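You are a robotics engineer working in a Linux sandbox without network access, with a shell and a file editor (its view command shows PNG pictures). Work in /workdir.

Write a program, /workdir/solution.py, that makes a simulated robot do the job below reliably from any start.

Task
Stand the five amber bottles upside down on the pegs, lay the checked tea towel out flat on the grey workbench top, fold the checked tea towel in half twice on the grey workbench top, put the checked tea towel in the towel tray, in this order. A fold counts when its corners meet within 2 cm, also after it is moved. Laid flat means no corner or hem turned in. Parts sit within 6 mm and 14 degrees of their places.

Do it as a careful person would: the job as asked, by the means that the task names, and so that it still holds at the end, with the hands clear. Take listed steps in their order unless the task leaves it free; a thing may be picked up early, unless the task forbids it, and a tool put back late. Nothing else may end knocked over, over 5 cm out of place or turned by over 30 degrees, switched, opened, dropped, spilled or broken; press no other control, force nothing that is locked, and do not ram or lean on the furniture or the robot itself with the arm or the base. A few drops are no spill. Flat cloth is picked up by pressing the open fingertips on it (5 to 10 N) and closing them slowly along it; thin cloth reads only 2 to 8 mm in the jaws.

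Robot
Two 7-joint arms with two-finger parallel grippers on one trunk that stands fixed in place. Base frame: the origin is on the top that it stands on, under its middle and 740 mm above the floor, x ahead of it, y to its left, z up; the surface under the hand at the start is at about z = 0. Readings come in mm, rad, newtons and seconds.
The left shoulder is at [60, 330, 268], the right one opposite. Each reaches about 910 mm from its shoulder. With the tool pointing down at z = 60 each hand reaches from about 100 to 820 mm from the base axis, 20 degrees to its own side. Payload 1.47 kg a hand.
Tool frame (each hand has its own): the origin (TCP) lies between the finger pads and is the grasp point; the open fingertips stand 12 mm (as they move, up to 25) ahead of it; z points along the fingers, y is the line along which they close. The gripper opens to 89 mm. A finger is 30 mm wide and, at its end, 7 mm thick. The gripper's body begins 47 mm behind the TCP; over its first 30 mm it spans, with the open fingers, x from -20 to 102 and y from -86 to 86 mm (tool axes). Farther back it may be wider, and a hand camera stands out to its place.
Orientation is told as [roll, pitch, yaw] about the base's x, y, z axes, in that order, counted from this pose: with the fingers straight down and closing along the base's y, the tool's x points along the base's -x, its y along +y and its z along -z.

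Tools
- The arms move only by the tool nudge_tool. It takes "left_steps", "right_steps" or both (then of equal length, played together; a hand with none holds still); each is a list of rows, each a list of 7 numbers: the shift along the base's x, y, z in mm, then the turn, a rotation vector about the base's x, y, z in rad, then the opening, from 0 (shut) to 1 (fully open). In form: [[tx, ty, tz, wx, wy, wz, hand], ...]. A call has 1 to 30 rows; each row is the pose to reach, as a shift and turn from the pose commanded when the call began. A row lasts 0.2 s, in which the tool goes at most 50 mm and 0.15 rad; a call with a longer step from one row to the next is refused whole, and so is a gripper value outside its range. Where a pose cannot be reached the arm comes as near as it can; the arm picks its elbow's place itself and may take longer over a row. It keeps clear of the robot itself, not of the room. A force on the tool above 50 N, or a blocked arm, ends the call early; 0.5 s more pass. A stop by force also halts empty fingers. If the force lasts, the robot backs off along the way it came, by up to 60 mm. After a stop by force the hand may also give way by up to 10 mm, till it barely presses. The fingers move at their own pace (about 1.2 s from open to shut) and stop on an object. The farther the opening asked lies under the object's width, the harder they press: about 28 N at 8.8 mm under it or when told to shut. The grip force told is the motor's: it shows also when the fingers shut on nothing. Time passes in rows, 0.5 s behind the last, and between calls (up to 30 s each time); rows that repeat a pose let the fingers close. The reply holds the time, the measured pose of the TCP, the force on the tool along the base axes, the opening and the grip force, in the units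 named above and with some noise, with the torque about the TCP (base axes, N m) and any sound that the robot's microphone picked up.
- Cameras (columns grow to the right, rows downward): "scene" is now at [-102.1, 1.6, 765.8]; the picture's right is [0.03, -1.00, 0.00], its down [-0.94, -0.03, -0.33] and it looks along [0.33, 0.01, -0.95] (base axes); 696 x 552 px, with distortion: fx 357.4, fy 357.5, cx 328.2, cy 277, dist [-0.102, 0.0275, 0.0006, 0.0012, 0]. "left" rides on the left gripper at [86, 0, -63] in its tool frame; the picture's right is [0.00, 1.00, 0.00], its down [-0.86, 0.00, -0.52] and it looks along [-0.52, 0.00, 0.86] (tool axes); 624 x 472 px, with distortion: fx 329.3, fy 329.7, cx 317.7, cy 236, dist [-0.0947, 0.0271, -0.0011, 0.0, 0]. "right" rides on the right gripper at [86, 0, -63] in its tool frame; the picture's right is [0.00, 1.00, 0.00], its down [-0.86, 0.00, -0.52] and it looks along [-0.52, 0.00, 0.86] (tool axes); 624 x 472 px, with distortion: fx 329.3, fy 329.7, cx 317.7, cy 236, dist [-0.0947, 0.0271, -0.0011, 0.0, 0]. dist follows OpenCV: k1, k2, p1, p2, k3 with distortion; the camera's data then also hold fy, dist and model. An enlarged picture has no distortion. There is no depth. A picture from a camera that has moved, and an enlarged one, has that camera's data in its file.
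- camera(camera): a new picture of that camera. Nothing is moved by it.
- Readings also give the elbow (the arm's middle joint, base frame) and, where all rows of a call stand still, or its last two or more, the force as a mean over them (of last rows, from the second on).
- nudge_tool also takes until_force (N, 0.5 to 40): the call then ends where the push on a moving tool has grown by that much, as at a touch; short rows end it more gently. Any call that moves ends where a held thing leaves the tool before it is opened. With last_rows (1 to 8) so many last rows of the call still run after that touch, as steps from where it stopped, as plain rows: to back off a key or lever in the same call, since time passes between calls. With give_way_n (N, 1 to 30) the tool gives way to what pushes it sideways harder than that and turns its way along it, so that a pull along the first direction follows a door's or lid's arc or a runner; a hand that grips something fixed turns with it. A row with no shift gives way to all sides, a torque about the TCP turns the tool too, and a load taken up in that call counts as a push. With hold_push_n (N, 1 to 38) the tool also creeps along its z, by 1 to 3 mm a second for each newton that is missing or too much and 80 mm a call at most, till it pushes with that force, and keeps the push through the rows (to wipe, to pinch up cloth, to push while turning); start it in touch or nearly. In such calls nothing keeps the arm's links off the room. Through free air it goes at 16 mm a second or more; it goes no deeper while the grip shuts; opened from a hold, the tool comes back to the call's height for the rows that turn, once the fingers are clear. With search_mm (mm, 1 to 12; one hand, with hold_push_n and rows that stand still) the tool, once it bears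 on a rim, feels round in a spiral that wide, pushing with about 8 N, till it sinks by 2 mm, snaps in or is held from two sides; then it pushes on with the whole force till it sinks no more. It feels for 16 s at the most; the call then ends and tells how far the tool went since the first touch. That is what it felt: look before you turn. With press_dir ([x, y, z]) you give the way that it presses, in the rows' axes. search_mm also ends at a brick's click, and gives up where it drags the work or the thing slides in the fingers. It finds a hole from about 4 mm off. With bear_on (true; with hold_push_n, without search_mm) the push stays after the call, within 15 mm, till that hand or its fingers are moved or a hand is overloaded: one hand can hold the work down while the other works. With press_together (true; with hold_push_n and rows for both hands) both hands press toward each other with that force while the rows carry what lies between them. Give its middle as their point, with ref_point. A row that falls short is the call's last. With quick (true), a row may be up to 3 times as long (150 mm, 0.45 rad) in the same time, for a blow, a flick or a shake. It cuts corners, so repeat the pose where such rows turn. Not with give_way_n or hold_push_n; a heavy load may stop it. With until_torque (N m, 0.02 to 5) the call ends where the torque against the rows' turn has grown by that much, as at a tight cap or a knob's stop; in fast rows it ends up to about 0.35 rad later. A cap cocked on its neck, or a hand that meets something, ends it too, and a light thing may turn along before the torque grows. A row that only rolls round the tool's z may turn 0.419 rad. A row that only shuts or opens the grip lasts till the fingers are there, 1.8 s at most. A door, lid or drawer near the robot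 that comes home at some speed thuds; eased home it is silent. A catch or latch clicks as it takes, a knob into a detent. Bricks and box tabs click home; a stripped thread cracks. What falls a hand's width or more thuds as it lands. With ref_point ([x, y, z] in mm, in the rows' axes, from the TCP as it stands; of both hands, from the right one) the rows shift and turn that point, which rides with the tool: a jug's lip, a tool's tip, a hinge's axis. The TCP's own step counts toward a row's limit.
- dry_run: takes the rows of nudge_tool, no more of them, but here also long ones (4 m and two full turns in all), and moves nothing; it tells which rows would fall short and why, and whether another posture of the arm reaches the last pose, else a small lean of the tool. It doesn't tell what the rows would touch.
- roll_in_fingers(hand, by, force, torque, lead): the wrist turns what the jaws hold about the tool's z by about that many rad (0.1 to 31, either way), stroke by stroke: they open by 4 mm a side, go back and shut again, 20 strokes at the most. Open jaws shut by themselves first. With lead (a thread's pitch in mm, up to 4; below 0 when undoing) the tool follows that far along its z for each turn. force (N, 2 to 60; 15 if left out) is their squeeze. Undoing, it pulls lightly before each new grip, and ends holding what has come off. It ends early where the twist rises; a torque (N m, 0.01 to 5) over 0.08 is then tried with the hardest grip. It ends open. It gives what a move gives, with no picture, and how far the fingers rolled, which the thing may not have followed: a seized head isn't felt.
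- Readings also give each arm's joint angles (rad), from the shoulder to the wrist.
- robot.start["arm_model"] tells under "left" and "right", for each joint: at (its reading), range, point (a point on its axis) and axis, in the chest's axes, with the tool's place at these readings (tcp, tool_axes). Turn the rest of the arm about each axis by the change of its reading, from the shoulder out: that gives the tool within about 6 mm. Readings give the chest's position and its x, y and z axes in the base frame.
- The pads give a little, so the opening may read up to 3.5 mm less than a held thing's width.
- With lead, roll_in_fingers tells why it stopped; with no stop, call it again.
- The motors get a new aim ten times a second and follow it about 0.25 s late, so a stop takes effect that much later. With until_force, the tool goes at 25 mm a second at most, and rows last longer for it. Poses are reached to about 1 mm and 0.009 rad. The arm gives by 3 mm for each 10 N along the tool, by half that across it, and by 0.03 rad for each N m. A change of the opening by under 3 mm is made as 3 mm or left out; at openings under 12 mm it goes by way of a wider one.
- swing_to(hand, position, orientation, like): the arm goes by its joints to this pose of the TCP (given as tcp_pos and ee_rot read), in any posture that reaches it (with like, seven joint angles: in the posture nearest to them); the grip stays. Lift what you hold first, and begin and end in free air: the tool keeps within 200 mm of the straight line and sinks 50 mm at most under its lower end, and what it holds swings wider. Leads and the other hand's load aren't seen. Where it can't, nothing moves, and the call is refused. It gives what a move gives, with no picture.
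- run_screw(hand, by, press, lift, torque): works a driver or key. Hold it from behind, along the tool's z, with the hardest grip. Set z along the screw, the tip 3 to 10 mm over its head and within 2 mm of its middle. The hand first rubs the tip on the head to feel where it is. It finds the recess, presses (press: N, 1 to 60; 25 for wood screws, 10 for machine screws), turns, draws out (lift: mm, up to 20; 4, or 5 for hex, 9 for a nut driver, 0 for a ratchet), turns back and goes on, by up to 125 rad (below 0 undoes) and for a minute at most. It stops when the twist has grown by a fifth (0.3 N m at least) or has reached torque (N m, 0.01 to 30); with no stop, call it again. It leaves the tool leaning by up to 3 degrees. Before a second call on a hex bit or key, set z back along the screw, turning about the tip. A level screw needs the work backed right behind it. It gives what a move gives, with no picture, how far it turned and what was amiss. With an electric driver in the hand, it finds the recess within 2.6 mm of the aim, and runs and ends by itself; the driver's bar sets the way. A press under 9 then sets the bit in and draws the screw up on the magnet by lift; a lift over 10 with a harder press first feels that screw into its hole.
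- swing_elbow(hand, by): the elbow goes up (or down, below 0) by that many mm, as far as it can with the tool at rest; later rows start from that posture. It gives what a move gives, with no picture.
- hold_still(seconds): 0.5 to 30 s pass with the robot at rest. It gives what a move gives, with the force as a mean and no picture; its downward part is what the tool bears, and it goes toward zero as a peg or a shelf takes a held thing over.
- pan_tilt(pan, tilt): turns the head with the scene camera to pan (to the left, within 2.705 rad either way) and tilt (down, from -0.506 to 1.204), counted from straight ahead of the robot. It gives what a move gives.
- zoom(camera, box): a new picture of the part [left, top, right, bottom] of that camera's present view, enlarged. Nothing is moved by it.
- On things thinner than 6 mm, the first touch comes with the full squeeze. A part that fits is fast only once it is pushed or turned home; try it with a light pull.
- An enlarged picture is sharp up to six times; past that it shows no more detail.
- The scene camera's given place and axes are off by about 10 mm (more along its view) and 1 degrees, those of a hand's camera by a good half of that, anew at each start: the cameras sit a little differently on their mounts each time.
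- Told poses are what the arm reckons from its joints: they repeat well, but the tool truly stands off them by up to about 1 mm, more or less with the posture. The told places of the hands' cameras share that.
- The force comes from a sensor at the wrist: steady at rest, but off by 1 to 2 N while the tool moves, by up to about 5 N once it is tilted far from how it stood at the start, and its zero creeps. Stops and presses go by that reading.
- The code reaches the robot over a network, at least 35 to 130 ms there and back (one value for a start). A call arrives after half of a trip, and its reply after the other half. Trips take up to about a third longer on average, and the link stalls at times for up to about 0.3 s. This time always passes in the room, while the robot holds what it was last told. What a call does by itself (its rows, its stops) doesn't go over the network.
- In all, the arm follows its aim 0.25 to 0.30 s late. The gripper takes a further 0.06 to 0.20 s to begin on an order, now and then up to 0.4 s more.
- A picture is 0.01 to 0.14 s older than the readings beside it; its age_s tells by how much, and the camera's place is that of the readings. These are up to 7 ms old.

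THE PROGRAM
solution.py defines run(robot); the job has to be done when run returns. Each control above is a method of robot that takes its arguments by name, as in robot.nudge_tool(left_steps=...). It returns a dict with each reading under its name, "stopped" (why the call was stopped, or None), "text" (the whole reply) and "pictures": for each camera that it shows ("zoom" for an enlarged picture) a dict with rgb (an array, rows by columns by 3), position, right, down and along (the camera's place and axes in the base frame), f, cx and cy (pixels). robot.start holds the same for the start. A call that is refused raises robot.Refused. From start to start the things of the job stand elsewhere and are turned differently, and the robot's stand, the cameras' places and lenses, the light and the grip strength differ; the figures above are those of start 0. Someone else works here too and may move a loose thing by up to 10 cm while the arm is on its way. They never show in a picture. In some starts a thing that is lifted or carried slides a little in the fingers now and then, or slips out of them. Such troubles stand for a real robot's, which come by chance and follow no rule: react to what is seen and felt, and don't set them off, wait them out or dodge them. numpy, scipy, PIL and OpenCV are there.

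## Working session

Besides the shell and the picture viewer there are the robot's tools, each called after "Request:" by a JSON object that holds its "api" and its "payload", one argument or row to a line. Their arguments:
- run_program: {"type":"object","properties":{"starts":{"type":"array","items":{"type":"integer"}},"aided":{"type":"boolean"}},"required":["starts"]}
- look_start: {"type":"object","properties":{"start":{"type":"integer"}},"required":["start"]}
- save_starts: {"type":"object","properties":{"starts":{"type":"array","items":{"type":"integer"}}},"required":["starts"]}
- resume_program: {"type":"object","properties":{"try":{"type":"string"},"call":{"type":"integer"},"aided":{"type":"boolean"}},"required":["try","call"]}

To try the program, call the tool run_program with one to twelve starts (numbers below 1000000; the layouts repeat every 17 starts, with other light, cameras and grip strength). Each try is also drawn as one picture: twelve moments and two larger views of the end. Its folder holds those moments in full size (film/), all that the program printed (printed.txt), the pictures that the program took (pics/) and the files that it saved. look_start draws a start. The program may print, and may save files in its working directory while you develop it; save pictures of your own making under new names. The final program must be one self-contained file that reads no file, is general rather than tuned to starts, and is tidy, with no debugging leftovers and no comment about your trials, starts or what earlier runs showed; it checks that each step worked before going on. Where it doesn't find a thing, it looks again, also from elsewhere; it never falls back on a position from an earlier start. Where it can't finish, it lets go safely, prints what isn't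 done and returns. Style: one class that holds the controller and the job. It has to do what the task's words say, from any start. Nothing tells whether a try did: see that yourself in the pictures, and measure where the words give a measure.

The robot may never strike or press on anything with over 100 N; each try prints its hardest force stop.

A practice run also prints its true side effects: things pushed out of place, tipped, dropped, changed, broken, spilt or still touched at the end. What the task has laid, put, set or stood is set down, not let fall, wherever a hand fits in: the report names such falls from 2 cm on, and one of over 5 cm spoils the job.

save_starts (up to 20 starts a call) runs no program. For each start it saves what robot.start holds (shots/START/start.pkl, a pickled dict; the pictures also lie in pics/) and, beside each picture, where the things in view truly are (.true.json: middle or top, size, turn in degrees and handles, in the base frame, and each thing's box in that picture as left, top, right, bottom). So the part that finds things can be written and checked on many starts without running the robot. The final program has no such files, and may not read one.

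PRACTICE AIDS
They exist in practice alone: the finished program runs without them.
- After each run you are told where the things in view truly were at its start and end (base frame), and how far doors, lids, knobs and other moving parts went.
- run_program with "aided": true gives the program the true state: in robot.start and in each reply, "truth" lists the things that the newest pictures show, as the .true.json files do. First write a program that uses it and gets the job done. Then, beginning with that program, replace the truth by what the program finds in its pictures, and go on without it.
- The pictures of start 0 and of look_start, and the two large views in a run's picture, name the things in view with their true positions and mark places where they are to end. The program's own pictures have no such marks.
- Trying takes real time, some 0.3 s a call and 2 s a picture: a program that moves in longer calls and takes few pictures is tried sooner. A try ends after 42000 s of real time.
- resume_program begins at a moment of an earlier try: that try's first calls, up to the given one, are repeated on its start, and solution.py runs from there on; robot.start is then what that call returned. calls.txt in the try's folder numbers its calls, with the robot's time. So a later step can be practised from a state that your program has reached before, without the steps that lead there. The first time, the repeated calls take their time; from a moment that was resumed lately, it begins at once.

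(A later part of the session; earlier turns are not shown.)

```bash
cd /workdir && ls && cat build.sh && wc -l src/*.py && cat src/f_cloth.py
```

```text
__pycache__
build.sh
dev
pics
runs
shots
solution.py
src
start0
#!/bin/bash
# build.sh xN : development build with experiment xN
cd /workdir; cat src/[a-h]_*.py src/z_dev.py src/y_oracle.py src/$1.py > solution.py; python3 -m py_compile solution.py
  209 src/a_geo.py
   94 src/b_arm.py
  171 src/c_ctl.py
  335 src/d_bottles.py
  233 src/f_cloth.py
    3 src/x1.py
   43 src/x2.py
   56 src/x3.py
   32 src/y_oracle.py
   36 src/z_dev.py
 1212 total

    # ------------------------------------------------------------ handling cloth

    def park(self):
        """Both hands out of the head's view of the bench."""
        for hand in sorted(HANDS, key=lambda hand: -SIDE[hand] * (self.place(hand)[1] - self.lane)):
            self.swing(hand, self.over(hand, [470, self.lane + SIDE[hand] * 280, 320], self.pair_yaw()))

    def pair_yaw(self):
        """The yaw at which both hands close along x, side by side, with neither wrist at its stop."""
        return -PI / 2 if self.lane > 0 else PI / 2

    def abreast(self, middle, span, yaw, angle=0.0, tuck=0.0, splay=0.0):
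        """Poses for both hands on either side of a place, on a line along y turned by angle."""
        across = np.r_[toward(angle + PI / 2), 0] * span / 2
        return {hand: self.over(hand, middle + SIDE[hand] * across, yaw + angle + SIDE[hand] * splay, tuck=tuck) for hand in HANDS}

    def together(self, poses, step=25, rest=0):
        self.go(step, rest, **{hand: [pose[hand] for pose in poses] for hand in HANDS})

    def holds(self, *hands):
        return all(1.0 < self.gap(hand) < 20 for hand in hands)

    def pinch(self, push=7, strokes=3, **grasps):
        """Presses the open fingertips on the cloth at (place, yaw, opening) and closes them along it."""
        self.go(rest=1, **{hand: [self.over(hand, [*place, 140], yaw, width)] for hand, (place, yaw, width) in grasps.items()})
        for hand in grasps:  # DEV
            self.tag = "hover"; self.look(hand)  # DEV
        self.go(rest=1, **{hand: [(np.r_[place, finger_lead(width) + 4], tool_axes(yaw), None)] for hand, (place, yaw, width) in grasps.items()})
        shares = np.r_[1, 1, 1, np.linspace(1, 0, strokes + 1), 0]
        self.rows(dict(hold_push_n=push), **{hand: [[0] * 6 + [share * grasp[2]] for share in shares] for hand, grasp in grasps.items()})
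        return self.holds(*grasps)

    def pinch_corner(self, hand, find, widths=(54, 70, 70)):
        """Pinches the corner (tip, inward direction) that find() gives; looks and tries again where it slips."""
        for width in widths:
            corner = find()
            if not corner:
                return False
            tip, inward = corner
            place = tip + np.interp(width, [54, 70], [25, 38]) * toward(inward)
            yaw = min((inward + PI / 2, inward - PI / 2), key=lambda yaw: abs(wrap(yaw - SIDE[hand] * 1.1)))
            self.swing(hand, self.over(hand, [*place, 220], yaw))
            if self.pinch(**{hand: (place, yaw, width)}):
                return True
            self.let_go([hand], 60)
            self.swing(hand, self.over(hand, [440, self.lane + SIDE[hand] * 330, 300], SIDE[hand] * 0.8))
        return False

    def let_go(self, hands, width):
        self.rows(**{hand: [[0, 0, up, 0, 0, 0, width] for up in (0, 10, 35, 75)] for hand in hands})

    def stretch(self, most):
        """Draws the hands apart till the cloth between them is taut; returns their distance."""
        across = self.place("left") - self.place("right")
        shifts = 6 * np.arange(1, np.clip((most - norm(across)) / 12 + 1, 2, 30))
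        self.rows(dict(until_force=3), **{hand: [[*(SIDE[hand] * shift * unit(across)), 0, 0, 0, 0] for shift in shifts] for hand in HANDS})
        return norm(self.place("left") - self.place("right"))

    def slide(self, places, shifts, push=3):
        """Presses the fingertips on the cloth at these places and moves it by the shifts."""
        for hand in HANDS:
            self.swing(hand, self.hem_poses({hand: np.r_[places[hand] + [0, SIDE[hand] * 70], 200] for hand in HANDS}, 0, 16)[hand])
        self.together([self.hem_poses({hand: np.r_[places[hand], z] for hand in HANDS}, 0, 16) for z in (90, 9)], 35, 1)
        count = int(max(norm(shift) for shift in shifts.values()) / 8) + 2
        shares = np.r_[np.zeros(7), np.linspace(0, 1, min(count, 21))[1:], 1]
        self.rows(dict(hold_push_n=push, press_dir=[0, 0, -1]),
                  **{hand: [[*(share * shifts[hand]), 0, 0, 0, 0, 16] for share in shares] for hand in HANDS})
        self.together([{hand: self.raised(hand, 90) for hand in HANDS}], 30)

    def hem_poses(self, places, tilts, width, angle=0.0, under=0):
        """Both hands closing along x with their fingertips at these places, tilted back toward the robot.

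        With under = 1 the places are those of the outer fingers' tips."""
        poses = {}
        for hand, tilt in zip(HANDS, np.broadcast_to(tilts, 2)):
            frame = turn(UP * angle) @ turn([0, tilt, 0])
            axes = frame @ turn([-SIDE[hand] * self.splay[hand], 0, 0]) @ tool_axes(self.hem_yaw)
            back = finger_lead(width) * axes[:, 2] - 15 * np.sin(self.splay[hand]) * frame[:, 2] + under * width / 2 * frame[:, 0]
            poses[hand] = (places[hand] - back, axes, width)
        return poses

    def hem_way(self, way, width=0, under=0):
        """Poses along a way of (x, z, tilt), each hand at its own y."""
        return [self.hem_poses({hand: np.array([x, self.sides[hand], z]) for hand in HANDS}, tilt, width, 0.0, under) for x, z, tilt in way]

    def take_hem(self):
        """Scoops up the edge of the cloth that overhangs the bench and grips it by its faces."""
        edge = self.edge
        self.together(self.hem_way([(edge + 30, 120, 0.3), (edge + 46, 30, 0.6)], 80, 1), 35, 1)
        self.peek("above")  # DEV
        scoop = self.hem_way([(edge + x, z, 0.6) for x, z in ((46, -26), (14, -25), (10, -9), (6, 5))], 80, 1)
        self.together(scoop, 15, 1)
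        self.peek("scooped")  # DEV
        self.together([self.hem_way([(edge + 6, 5, 0.6)], width, 1)[0] for width in (64, 48, 36, 24, 12, 0, 0)], 15, 1)
        if not self.holds(*HANDS):
            return False
        self.together(self.hem_way([(edge, 30, 0.5)]), 15)
        before = {hand: self.place(hand)[1] for hand in HANDS}
        self.rows(dict(until_force=2), **{hand: [[0, SIDE[hand] * shift, 0, 0, 0, 0, 0] for shift in (2, 4, 6)] for hand in HANDS})
        self.sides = {hand: self.sides[hand] + self.place(hand)[1] - before[hand] - SIDE[hand] for hand in HANDS}
        self.log("stretched", [self.place(hand)[1] - before[hand] for hand in HANDS])  # DEV
        self.peek("gripped")  # DEV
        return True

    def drop_hem(self, away=None):
        """Opens the jaws a little and draws the fingers off the cloth, by default along themselves."""
        ways = {hand: -45 * self.pose(hand)[1][:, 2] if away is None else np.array(away) for hand in HANDS}
        self.rows(**{hand: [[*(share * way + up * UP), 0, 0, 0, 22] for share, up in ((0, 0), (0, 0), (0, 0), (0.3, 0), (0.6, 0), (1, 0), (1, 35), (1, 70))]
                     for hand, way in ways.items()})

    def push_out(self, hem, overhang):
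        """Slides the cloth till its far edge, now at these x beside each hand, overhangs the bench."""
        self.slide({hand: np.array([min(hem[hand], self.edge + 10) - 55, self.sides[hand]]) for hand in HANDS},
                   {hand: np.array([self.edge + overhang - hem[hand], 0]) for hand in HANDS}, self.push)

    # ------------------------------------------------------------ spreading the towel

    def take_diagonal(self):
        """Lifts the towel by one corner, trails it over the bench and takes the corner that it drags last."""
        lane = self.lane
        if not self.pinch_corner("right", self.first_corner, (70, 70, 70)):
            return False
        self.go(right=[self.raised("right", 180)])
        for _ in range(3):
            self.go(rest=5, right=[self.over("right", [235, lane + 110, 560], -0.9)])
            self.go(35, right=[self.over("right", place, -0.9) for place in ([280, lane + 80, 505], [575, lane - 150, 280])])
            if not self.holds("right"):
                return False
            if self.pinch_corner("left", self.trailing_corner):
                return True
        return False

    def take_short_side(self):
        """Lays the towel down, held by its diagonal, and changes the left hand to the corner next to the right one."""
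        lane = self.lane
        self.together([dict(left=self.raised("left", 100), right=self.raised("right", 50)), self.abreast([420, lane, 400], 400, 0, splay=0.4)], 40)
        span = self.stretch(560) - 22
        self.log("diagonal", span)  # DEV
        for _ in range(3):
            self.together([self.abreast([x, lane + 105, z], span, 0, splay=0.4) for x, z in ((400, 350), (215, 275), (330, 215), (475, 95))], 35)
            if self.flap_corner() or not self.holds(*HANDS):
                break
        self.rows(left=[[0, 0, up, 0, 0, 0, 54] for up in (0, 0, 0, 0, 45, 90, 135, 180)])
        return self.holds("right") and self.pinch_corner("left", self.flap_corner)

    def spread(self):
        """Hangs the towel from the corners of a short side and draws it in over the bench's far edge."""
        if not (self.take_diagonal() and self.take_short_side()):
            return False
        lane = self.lane
        self.together([{hand: self.raised(hand, 140) for hand in HANDS}, self.abreast([540, lane, 440], 196, 0, splay=0.45)], 35)
        span = self.stretch(300) - 8
        self.log("short", span)  # DEV
        way = ((570, 330, 0), (400, 160, 0.2), (300, 110, 0.3), (200, 80, 0.2), (145, 50, 0.1))
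        self.together([self.abreast([x, lane, z], span, 0, tuck=tuck, splay=0.45) for x, z, tuck in way], 30)
        self.let_go(HANDS, 60)
        self.together([self.abreast([330, lane, 220], 300, 0, splay=0.6)], 45)
        return True

    def spread_again(self):
        """Takes the towel by the faces of its far hem and draws it in once more."""
        if not self.take_hem():
            return False
        self.together(self.hem_way([(470, 200, 0.1)]), 35)
        shift = self.lane - np.mean(list(self.sides.values()))
        self.sides = {hand: y + shift for hand, y in self.sides.items()}
        self.together(self.hem_way([(460, 400, -0.25), (545, 440, -0.45)]), 35, 2)
        self.shot("hang", True)  # DEV
        self.together(self.hem_way([(570, 330, -0.35), (400, 160, 0.1), (300, 100, 0.3), (200, 60, 0.55), (118, 32, 0.7)]), 30, 1)
        self.shot("drawn")  # DEV
        self.drop_hem([-15, 0, 40])
        self.together([self.abreast([330, self.lane, 220], 300, self.hem_yaw)], 45)
        return True

    # ------------------------------------------------------------ folding and stowing it

    def fold_across(self, middle, angle, length, width):
        """Lifts the spread towel by the middles of its long sides, turns it a quarter and lays it down doubled."""
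        lane, span = self.lane, width - 44
        far = "right" if lane > 0 else "left"
        quarter, way = -SIDE[far] * PI / 2, SIDE[far]
        yaw, hang = PI - quarter, length / 2 + 37
        for hand in HANDS:
            self.swing(hand, self.over(hand, [400, lane + SIDE[hand] * 200, 260], yaw))
        across = toward(angle + PI / 2) * span / 2
        if not self.pinch(**{hand: (middle + SIDE[hand] * across, angle + yaw, 46) for hand in HANDS}):
            return False

        def turned(share, y, z):
            return {hand: self.abreast([self.edge - 6 - width / 2, lane + way * y, z], span, yaw, share * quarter, share * (0.12 if hand == far else 0.05))[hand]
                    for hand in HANDS}
        self.together([self.abreast([*middle, 150], span, yaw), turned(0, 0, hang)], 30)
        self.together([turned(share, -115 * share ** 2, hang) for share in (0.25, 0.5, 0.75, 1)], 40, 2)
        self.together([turned(1, y, z) for y, z in ((-113, hang - 24), (-75, hang - 50), (20, 120), (105, 36))])
        self.let_go(HANDS, 56)
        self.go(**{far: [self.over(far, [500, lane + SIDE[far] * 150, 270], PI)],
                   OTHER[far]: [self.over(OTHER[far], [330, lane - SIDE[far] * 120, 250], PI)]})
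        return True

    def fold_along(self):
        """Takes the doubled towel by its far side and turns that over onto the near side."""
        if not self.take_hem():
            return False
        self.together(self.hem_way([(self.edge + 10, 100, 0.3), (self.edge + 30, 140, 0.1)]), 20, 1)
        x, shift = self.fold_goal()
        self.sides = {hand: y + shift for hand, y in self.sides.items()}
        self.together(self.hem_way([(x + 120, 138, -0.15), (x + 55, 88, -0.4)]), 20, 1)
        self.peek("flip")  # DEV
        x, shift = self.fold_goal()
        self.sides = {hand: y + shift for hand, y in self.sides.items()}
        self.together(self.hem_way([(x + 12, 32, -0.55), (x, 16, -0.55)]), 15, 1)
        self.peek("over")  # DEV
        self.drop_hem()
        return True

    def stow(self, middle):
        """Takes the folded towel by its spine, its middle at this y, and lays it down in the tray."""
        if not self.take_hem():
            return False
        self.together(self.hem_way([(self.edge - 20, 90, 0.4), (self.edge - 65, 185, 0.2)]), 25)
        centre, angle = self.tray[:2], self.tray[2]

        def over_tray(along, z):
            places = {hand: np.r_[centre + along * toward(angle) + (self.sides[hand] - middle) * toward(angle + PI / 2), z] for hand in HANDS}
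            return self.hem_poses(places, (np.interp(places["left"][0], [210, 300, 380], [0.65, 0.4, 0.3]), 0.15), 0, angle)
        self.together([over_tray(-75, 185)], 30, 3)
        self.shot("hang3", True)  # DEV
        self.together([over_tray(*step) for step in ((-75, 140), (-40, 108), (60, 35), (90, 20))], 18, 1)
        self.peek("down")  # DEV
        self.drop_hem()
        self.go(right=[self.over("right", [430, centre[1] - 220, 250], -PI / 2)], left=[self.over("left", [420, centre[1] + 180, 250], -PI / 2)])
        return True
```

```bash
cd /workdir && cat src/c_ctl.py && cat src/y_oracle.py src/x3.py src/z_dev.py
```

```text
class Job:
    """The controller and the job."""

    def __init__(self, robot):
        self.robot = robot
        self.now = robot.start
        self.width = {hand: min(OPEN, self.now[hand + "_gripper_width"]) for hand in HANDS}
        self.camera_error = {camera: np.zeros(6) for camera in (*HANDS, "scene")}
        chest = np.array(self.now["chest position"], float)
        self.arms = {hand: dict(at=np.array(m["at"]), range=np.array(m["range"]), point=m["point"] + chest,
                                axis=unit(m["axis"]), tcp=m["tcp"] + chest,
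                                tool_axes=Rotation.from_matrix(np.array(m["tool_axes"]).T).as_matrix())
                     for hand, m in ((hand, robot.start["arm_model"][hand]) for hand in HANDS)}
        self.rack = None
        self.filled = []
        self.bottles = []

    # ------------------------------------------------------------ controller

    def call(self, name, **arguments):
        reply = getattr(self.robot, name)(**arguments)
        if "left_tcp_pos" in reply:
            self.now = reply
        return reply

    def pose(self, hand):
        return (np.array(self.now[hand + "_tcp_pos"], float),
                Rotation.from_euler("xyz", self.now[hand + "_ee_rot"]).as_matrix() @ DOWN)

    def place(self, hand):
        return self.pose(hand)[0]

    def joints(self, hand):
        return np.array(self.now[hand + "_joint angles"], float)

    def gap(self, hand):
        return self.now[hand + "_gripper_width"]

    def rows(self, options=None, **rows):
        """Plays rows of (shift, turn, opening in mm); tells whether they ran to their end."""
        steps = {hand + "_steps": [[*map(float, row[:6]), float(np.clip(row[6] / OPEN, 0, 1))] for row in table]
                 for hand, table in rows.items()}
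        stopped = self.call("nudge_tool", **steps, **(options or {}))["stopped"]
        for hand, table in rows.items():
            self.width[hand] = table[-1][6]
        return not stopped

    def trace(self, step, ways):
        """Cuts ways of (place, axes, opening) into rows; None keeps a value. The wrist never turns through its stop."""
        last, traced = {}, {hand: [] for hand in ways}
        for hand in ways:
            place, axes = self.pose(hand)
            yaw, lean = yaw_and_lean(axes)
            joints = self.joints(hand)
            near = heading(place[:2] - BASE[hand]) + PI + SIDE[hand] * (joints[6] + joints[4] * np.cos(joints[5]))
            last[hand] = np.r_[place, lean, near + wrap(yaw - near), self.width[hand]]
        for poses in zip(*ways.values()):
            goal = {hand: last[hand].copy() for hand in ways}
            for target, (hand, (place, axes, width)) in zip(goal.values(), zip(ways, poses)):
                if place is not None:
                    target[:3] = place
                if axes is not None:
                    yaw, target[3:5] = yaw_and_lean(axes)
                    near = heading(target[:2] - BASE[hand]) + PI
                    target[5] = near + wrap(yaw - near)
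                if width is not None:
                    target[6] = last[hand][6] = width
            change = [goal[hand] - last[hand] for hand in ways]
            count = int(max(max(norm(c[:3]) / step, (norm(c[3:5]) + abs(c[5]) * min(1, norm(c[3:5]))) / 0.14,
                                norm(c[3:6]) / 0.135) for c in change)) + 1
            for hand in ways:
                traced[hand] += [(s[:3], tool_axes(s[5], s[3:5]), s[6]) for s in np.linspace(last[hand], goal[hand], count + 1)[1:]]
            last = goal
        return traced

    def free_rows(self, hand, poses):
        """How many of these poses the arm can follow before its elbow drifts too far back."""
        joints = self.joints(hand)
        for count, (place, axes, _) in enumerate(poses):
            joints = arm_follow(self.arms[hand], joints, place, axes)[0]
            if elbow_room(self.arms[hand], joints) < 0:
                return count
        return len(poses)

    def attempt(self, step=45, rest=0, options=None, **ways):
        """Moves the hands along their ways together; tells whether they got there."""
        left = {hand: poses + poses[-1:] * rest for hand, poses in self.trace(step, ways).items()}
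        origin = {hand: self.pose(hand) for hand in ways}
        while any(left.values()):
            for hand in ways:
                if self.free_rows(hand, left[hand][:4]) < len(left[hand][:4]):
                    self.swing(hand, origin[hand])
            count = min(self.free_rows(hand, left[hand][:30]) for hand in ways)
            if count == 0:
                return False
            rows = {hand: [[*(place - origin[hand][0]), *turn_vector(axes @ origin[hand][1].T), width]
                           for place, axes, width in poses[:count]] for hand, poses in left.items()}
            origin = {hand: poses[count - 1][:2] for hand, poses in left.items()}
            left = {hand: poses[count:] for hand, poses in left.items()}
            if not self.rows(options, **rows) or any(norm(self.place(hand) - origin[hand][0]) > 15 for hand in ways):
                return False
        return True

    def go(self, step=45, rest=0, **ways):
        if not self.attempt(step, rest, **ways):
            raise RuntimeError("a move ended early: %s" % self.now["stopped"])

    def raised(self, hand, by, width=None):
        return self.place(hand) + by * UP, None, width

    def grip(self, hand, width):
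        self.rows(**{hand: [[0, 0, 0, 0, 0, 0, width]]})

    def over(self, hand, place, yaw, width=None, tuck=0.0):
        """A pose with the fingers as upright as the arm allows there."""
        place = np.array(place, float)
        out = place[:2] - BASE[hand]
        twist = np.clip((SIDE[hand] * (yaw - heading(out)) + 0.4) % (2 * PI) - 0.4, 0.55, 2 * PI - 0.55)
        near = np.interp(norm(out) + np.interp(place[2], [80, 180], [40, 0]), [110, 150, 200, 250, 300], [0.85, 0.72, 0.5, 0.25, 0])
        far = max(0.0, norm(out) - np.interp(place[2], [30, 200, 300, 400, 480, 560], [680, 650, 610, 530, 460, 350])) / 260
        return place, tool_axes(heading(out) + SIDE[hand] * twist, far * unit(out) - [near + tuck, 0]), width

    def swing(self, hand, pose):
        """Goes to a pose by the joints, into the posture that the arm usually has there."""
        place, axes = pose[:2]
        self.call("swing_to", hand=hand, position=place.tolist(), like=usual_posture(hand, place, axes).tolist(),
                  orientation=Rotation.from_matrix(axes @ DOWN).as_euler("xyz").tolist())

    def reach_margin(self, hand, place, axes):
        joints, miss = arm_follow(self.arms[hand], usual_posture(hand, place, axes), place, axes)
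        return arm_margin(self.arms[hand], joints) - 10 * max(0.0, miss - 1)

    # ------------------------------------------------------------ cameras

    def view(self, camera, picture):
        tcp, mount = (np.zeros(3), np.eye(3)) if camera == "scene" else self.pose(camera)
        return corrected(dict(rgb=picture["rgb"], place=np.array(picture["position"], float), tcp=tcp, mount=mount,
                              axes=np.array([picture["right"], picture["down"], picture["along"]], float).T,
                              focus=np.array([picture["f"], picture.get("fy", picture["f"])], float),
                              centre=np.array([picture["cx"], picture["cy"]], float),
                              dist=np.array(picture.get("dist", [0] * 5), float)), self.camera_error[camera])

    def look(self, camera):
        return self.view(camera, self.call("camera", camera=camera)["pictures"][camera])

    def look_from(self, hand, place, yaw):
        self.go(rest=1, **{hand: [self.over(hand, place, yaw)]})
        return self.look(hand)

    def finger_errors(self, views):
        """How far the open fingers' outline lies off in these views, as a function of the camera's error."""
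        distance = signed_distance(dark_mask(np.maximum.reduce([view["rgb"] for view in views])))
        view = views[-1]
        points = view["tcp"] + finger_outline() @ view["mount"].T

        def errors(error):
            if error.ndim > 1:
                return sample(distance, project(view, points - error[:, None] @ view["mount"].T))
            return np.r_[sample(distance, project(corrected(view, error), points)), error[:3] / 8, error[3:] / 0.004]
        return errors

    def calibrate(self, hand, views):
        """Finds where the hand's camera really sits from its own fingers; returns the views corrected."""
        errors = self.finger_errors(views)
        shifts = np.mgrid[(slice(-18, 19, 1.5),) * 3].reshape(3, -1).T
        shift = shifts[np.minimum(np.abs(errors(shifts)), 8).sum(1).argmin()]
        error = robust_fit(errors, np.r_[shift, 0, 0, 0], CAMERA_STEPS)
        self.camera_error[hand] += error
        return [corrected(view, error) for view in views]


# ======== oracle for development
YC = [15, -65, 74, 60, 92, 55, 60, 63, -47, 55, 28, -31, 55, 70, -37, 112, 52]
def thing(job, name, key='centre'):
    for t in job.truth:
        if name in t['name'] and key in t: return t
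def layout(job):
    racks = [(277,-320),(242,-357),(308,-229),(264,-240),(242,-185),(228,-278),(248,-208),(299,-253),(240,-384),(281,-339),(226,-207),(240,-349),(369,-359),(227,-244),(292,-387),(237,-182),(256,-252)]
    return int(np.argmin(norm(np.array(racks) - thing(job, 'rack')['centre'][:2])))
def _shot(self, tag, wide=False, y=None):
    self.tag = tag
    if wide: self.look('scene')
    else:
        y = self.lane if y is None else y
        uv = project(self.scene, [[x, y + d, 0] for x in (30, 580) for d in (-210, 210)])
        self.call('zoom', camera='scene', box=[int(v) for v in (*np.maximum(uv.min(0), 0), *np.minimum(uv.max(0), [695, 551]))])
    t = thing(self, 'checked')
    if t is None: self.log('T', tag, None); return None
    c = np.array(t['own_corners']); self.log('T', tag, c.astype(int).tolist(), t.get('lies_open'), t.get('top_z'), self.gap('left'), self.gap('right'))
    return c
Job.shot = _shot
def _peek(self, tag):
    for h in HANDS:
        self.tag = tag; self.look(h)
    t = thing(self, 'checked')
    if t: self.log('P', tag, np.array(t['own_corners']).astype(int).tolist(), self.gap('left'), self.gap('right'))
Job.peek = _peek
Job.edge = 528.0
def sheet(c):
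    far = sorted(np.argsort(-c[:, 0])[:2], key=lambda j: -c[j][1]); near = sorted(np.argsort(c[:, 0])[:2], key=lambda j: -c[j][1])
    return c[far, :2], c[near, :2]
ORDER = [13, 9, 5, 3, 2, 7, 12, 0, 1, 8, 11, 14]
def first_corner(self):
    c = self.shot('heap'); return c[0, :2], 1.1
def trailing_corner(self):
    c = self.shot('tip'); d = self.place('right')[:2] - c[2, :2]; self.log('trail', norm(d))
    return (c[2, :2], heading(d)) if norm(d) > 190 and c[2, 2] < 15 else None
def flap_corner(self):
    c = self.shot('laid'); a = heading(self.place('right')[:2] - c[3, :2]); self.log('side', norm(c[3] - c[0]))
    if norm(c[3] - c[0]) < 235: return None
    along, inward, closing = dict(P2=(56, 16, 0), P3=(30, 30, -PI / 4), P4=(50, 50, PI / 4), P5=(16, 56, PI / 2))[self.style]
    place = c[3, :2] + along * toward(a) + inward * toward(a + PI / 2)
    return place - 25 * toward(a + closing), a + closing
def fold_goal(self):
    c = self.shot('lower'); low, held = c[self.free].mean(0), c[self.held].mean(0)
    hand = self.corner_hand; place, axes = self.pose(hand)
    if not hasattr(self, 'depth'):
        d = unit(np.cross(axes[:, 1], [0, 1, 0])); d *= -np.sign(d[2]); tip = place + 25 * axes[:, 2] + 15 * np.sin(self.splay[hand]) * d
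        self.depth = np.clip((tip - held) @ d, 5, 35); self.log('depth', self.depth)
    return low[0] + self.depth + 2, low[1] - held[1]
Job.first_corner, Job.trailing_corner, Job.flap_corner, Job.fold_goal = first_corner, trailing_corner, flap_corner, fold_goal
def finish(job):
    lane = job.lane; job.park(); c = job.shot('fold1')
    if np.ptp(c[:, 1]) > 90: return
    job.splay, job.hem_yaw = SPLAY, -PI / 2
    o = np.argsort(c[:, 0]); job.free, job.held = o[:2], o[2:]; corner = c[o[2:], :2].mean(0); way = -1 if lane > 0 else 1
    job.corner_hand = 'left' if way < 0 else 'right'
    ys = sorted([corner[1] + way * 35, corner[1] + way * 197]); job.sides = dict(right=ys[0], left=ys[1])
    job.push_out({h: corner[0] for h in HANDS}, 22)
    if not job.fold_along(): return
    job.park(); c = job.shot('fold2'); o = c[:, :2].mean(0)
    job.log('SPREAD', norm(c[:, None] - c[None]).max())
    if norm(c[:, :2] - o).max() > 70: return
    job.swing('left', job.over('left', [o[0] + 40, o[1] + 20, 200], -1.2 * way)); job.tag = 'stack'; job.look_from('left', [o[0] + 10, o[1] + way * 20, 100], -PI / 2 if way < 0 else PI / 2)
    job.go(left=[job.raised('left', 120)]); job.park()
    ys = sorted([o[1] + way * 32, o[1] + way * 195]); job.sides = dict(right=ys[0], left=ys[1])
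    job.push_out({h: o[0] + 151 for h in HANDS}, 27)
    if not job.stow(o[1] + way * 109): return
    job.park(); job.swing('left', job.over('left', [job.tray[0] + 100, job.tray[1], 300], PI)); job.tag = 'tray'; job.look('left')
    c = job.shot('tray', y=job.tray[1]); job.log('SPREAD', norm(c[:, None] - c[None]).max())
def experiment(job):
    job.scene = job.look('scene'); k = layout(job); lane = job.lane = YC[k]; i = ORDER.index(k) if k in ORDER else 0
    job.style = ['P2', 'P3', 'P4', 'P5'][i % 4]; job.push = [2, 4, 2][i // 4]; job.log('variant', job.style, job.push)
    job.park(); job.shot('scene', True); T = thing(job, 'tray', 'top'); job.tray = np.array([*T['top'][:2], np.radians(T['yaw'] - 90)])
    job.swing('left', job.over('left', [470, lane + 300, 320], .8))
    if not job.spread(): return
    job.park(); c = job.shot('rough'); far, near = sheet(c)
    if norm(far[0] - far[1]) < 270 or far[:, 0].min() < 400: return
    job.splay, job.hem_yaw = dict(left=0.0, right=0.0), job.pair_yaw()
    job.sides = {h: far[j, 1] - SIDE[h] * 35 for j, h in enumerate(HANDS)}
    job.push_out({h: .88 * far[j, 0] + .12 * far[1 - j, 0] for j, h in enumerate(HANDS)}, 22)
    if not job.spread_again(): return
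    job.park(); c = job.shot('flat'); far, near = sheet(c)
    if norm(near[0] - near[1]) < 270: return
    ey = unit(near[0] - near[1]); ex = np.array([ey[1], -ey[0]])
    if not job.fold_across(near.mean(0) + ex * 229, heading(ex), 451, 308): return
    finish(job)


# ======== development harness
import pickle, time, traceback
LOG, TAGS = [], []
np.set_printoptions(suppress=True, precision=3, linewidth=250)
def _log(self, *a):
    LOG.append('   ' + ' '.join(str(np.round(x, 2).tolist() if isinstance(x, (np.ndarray, float, np.floating)) or isinstance(x, list) and x and isinstance(x[0], float) else x) for x in a))
_call = Job.call
def _dev_call(self, name, **kw):
    t = time.time(); self.n = getattr(self, 'n', 0) + 1
    r = _call(self, name, **kw)
    hs = [h for h in HANDS if h + '_steps' in kw or kw.get('hand') == h]
    who = [f.name for f in traceback.extract_stack()[:-1] if f.name not in ('go', 'attempt', 'rows', 'look', 'look_from', '<listcomp>', 'swing', 'grip', 'zoom', '<lambda>')][-1]
    LOG.append('#%d %s %s t=%.1f r%.0f %s %s' % (self.n, who, name[:5], self.now['time'], time.time() - t, (r.get('stopped') or '')[:150],
               ' '.join('%s%s%s F%s w%s q%s' % (h[0], r[h + '_tcp_pos'], r[h + '_ee_rot'], r[h + '_ft_force'], r[h + '_gripper_width'], np.round(r[h + '_joint angles'], 2).tolist()) for h in hs)))
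    for key in r:
        if 'sound' in key or 'hear' in key: LOG.append('   SOUND %s' % r[key])
    if r.get('pictures'):
        self.truth = r.get('truth', [])
        for c, p in r['pictures'].items():
            TAGS.append(dict(tag=getattr(self, 'tag', None) or who, n=self.n, cam=kw.get('camera'), truth=self.truth, err=self.camera_error[kw.get('camera')].copy(), pic={k: v for k, v in p.items() if k != 'rgb'},
                             rep={k: v for k, v in self.now.items() if k not in ('pictures', 'text', 'truth')}))
        self.tag = None
    return r
Job.log, Job.call = _log, _dev_call
ARM_MODEL = {'left': {'at': [1.06552, -0.39706, -0.3927, 2.11063, -0.15097, 1.4029, -2.41571], 'range': [[-3.05433, 3.05433], [-2.02458, 2.05949], [-3.05433, 3.05433], [-0.05236, 3.15905], [-3.05433, 3.05433], [-1.65806, 3.10669], [-3.05433, 3.05433]], 'point': [[60.0, 330.0, 0.0], [60.0, 330.0, 0.0], [5.2, 429.1, 270.2], [44.4, 399.7, 289.0], [314.2, 175.7, 307.1], [314.2, 175.7, 307.1], [371.0, 125.3, 210.1]], 'axis': [[0.0, 0.0, -1.0], [0.8751, 0.484, 0.0], [0.1872, -0.3384, -0.9222], [0.6377, 0.756, -0.148], [-0.7372, 0.6546, 0.1676], [0.664, 0.7477, 0.0003], [0.0001, -0.0005, 1.0]], 'slides': [False, False, False, False, False, False, False], 'tcp': [371.0, 125.4, 60.3], 'tool_axes': [[-1.0, 0.0004, 0.0001], [0.0004, 1.0, 0.0005], [-0.0001, 0.0005, -1.0]]}, 'right': {'at': [1.0081, -0.46548, -0.35867, 2.08445, -0.1576, 1.49802, -2.44224], 'range': [[-3.05433, 3.05433], [-2.02458, 2.05949], [-3.05433, 3.05433], [-0.05236, 3.15905], [-3.05433, 3.05433], [-1.65806, 3.10669], [-3.05433, 3.05433]], 'point': [[60.0, -330.0, 0.0], [60.0, -330.0, 0.0], [-10.2, -441.2, 261.9], [28.9, -413.9, 283.9], [303.0, -200.6, 335.3], [303.0, -200.6, 335.3], [361.2, -151.7, 238.2]], 'axis': [[0.0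, 0.0, 1.0], [-0.8458, 0.5334, 0.0], [-0.2394, -0.3797, 0.8936], [-0.6247, 0.7648, 0.1576], [0.765, 0.6399, -0.073], [-0.6416, 0.7671, 0.001], [-0.0009, 0.0006, -1.0]], 'slides': [False, False, False, False, False, False, False], 'tcp': [361.1, -151.7, 88.4], 'tool_axes': [[-1.0, 0.0029, 0.0009], [0.0029, 1.0, 0.0006], [-0.0009, 0.0006, -1.0]]}}
def run(robot):
    robot.start.setdefault('arm_model', ARM_MODEL)
    job = Job(robot)
    try:
        experiment(job)
    except Exception:
        LOG.append(traceback.format_exc()); print(traceback.format_exc()[-400:])
    finally:
        open('log.txt', 'w').write('\n'.join(LOG) + '\n'); pickle.dump(TAGS, open('tags.pkl', 'wb'))
```

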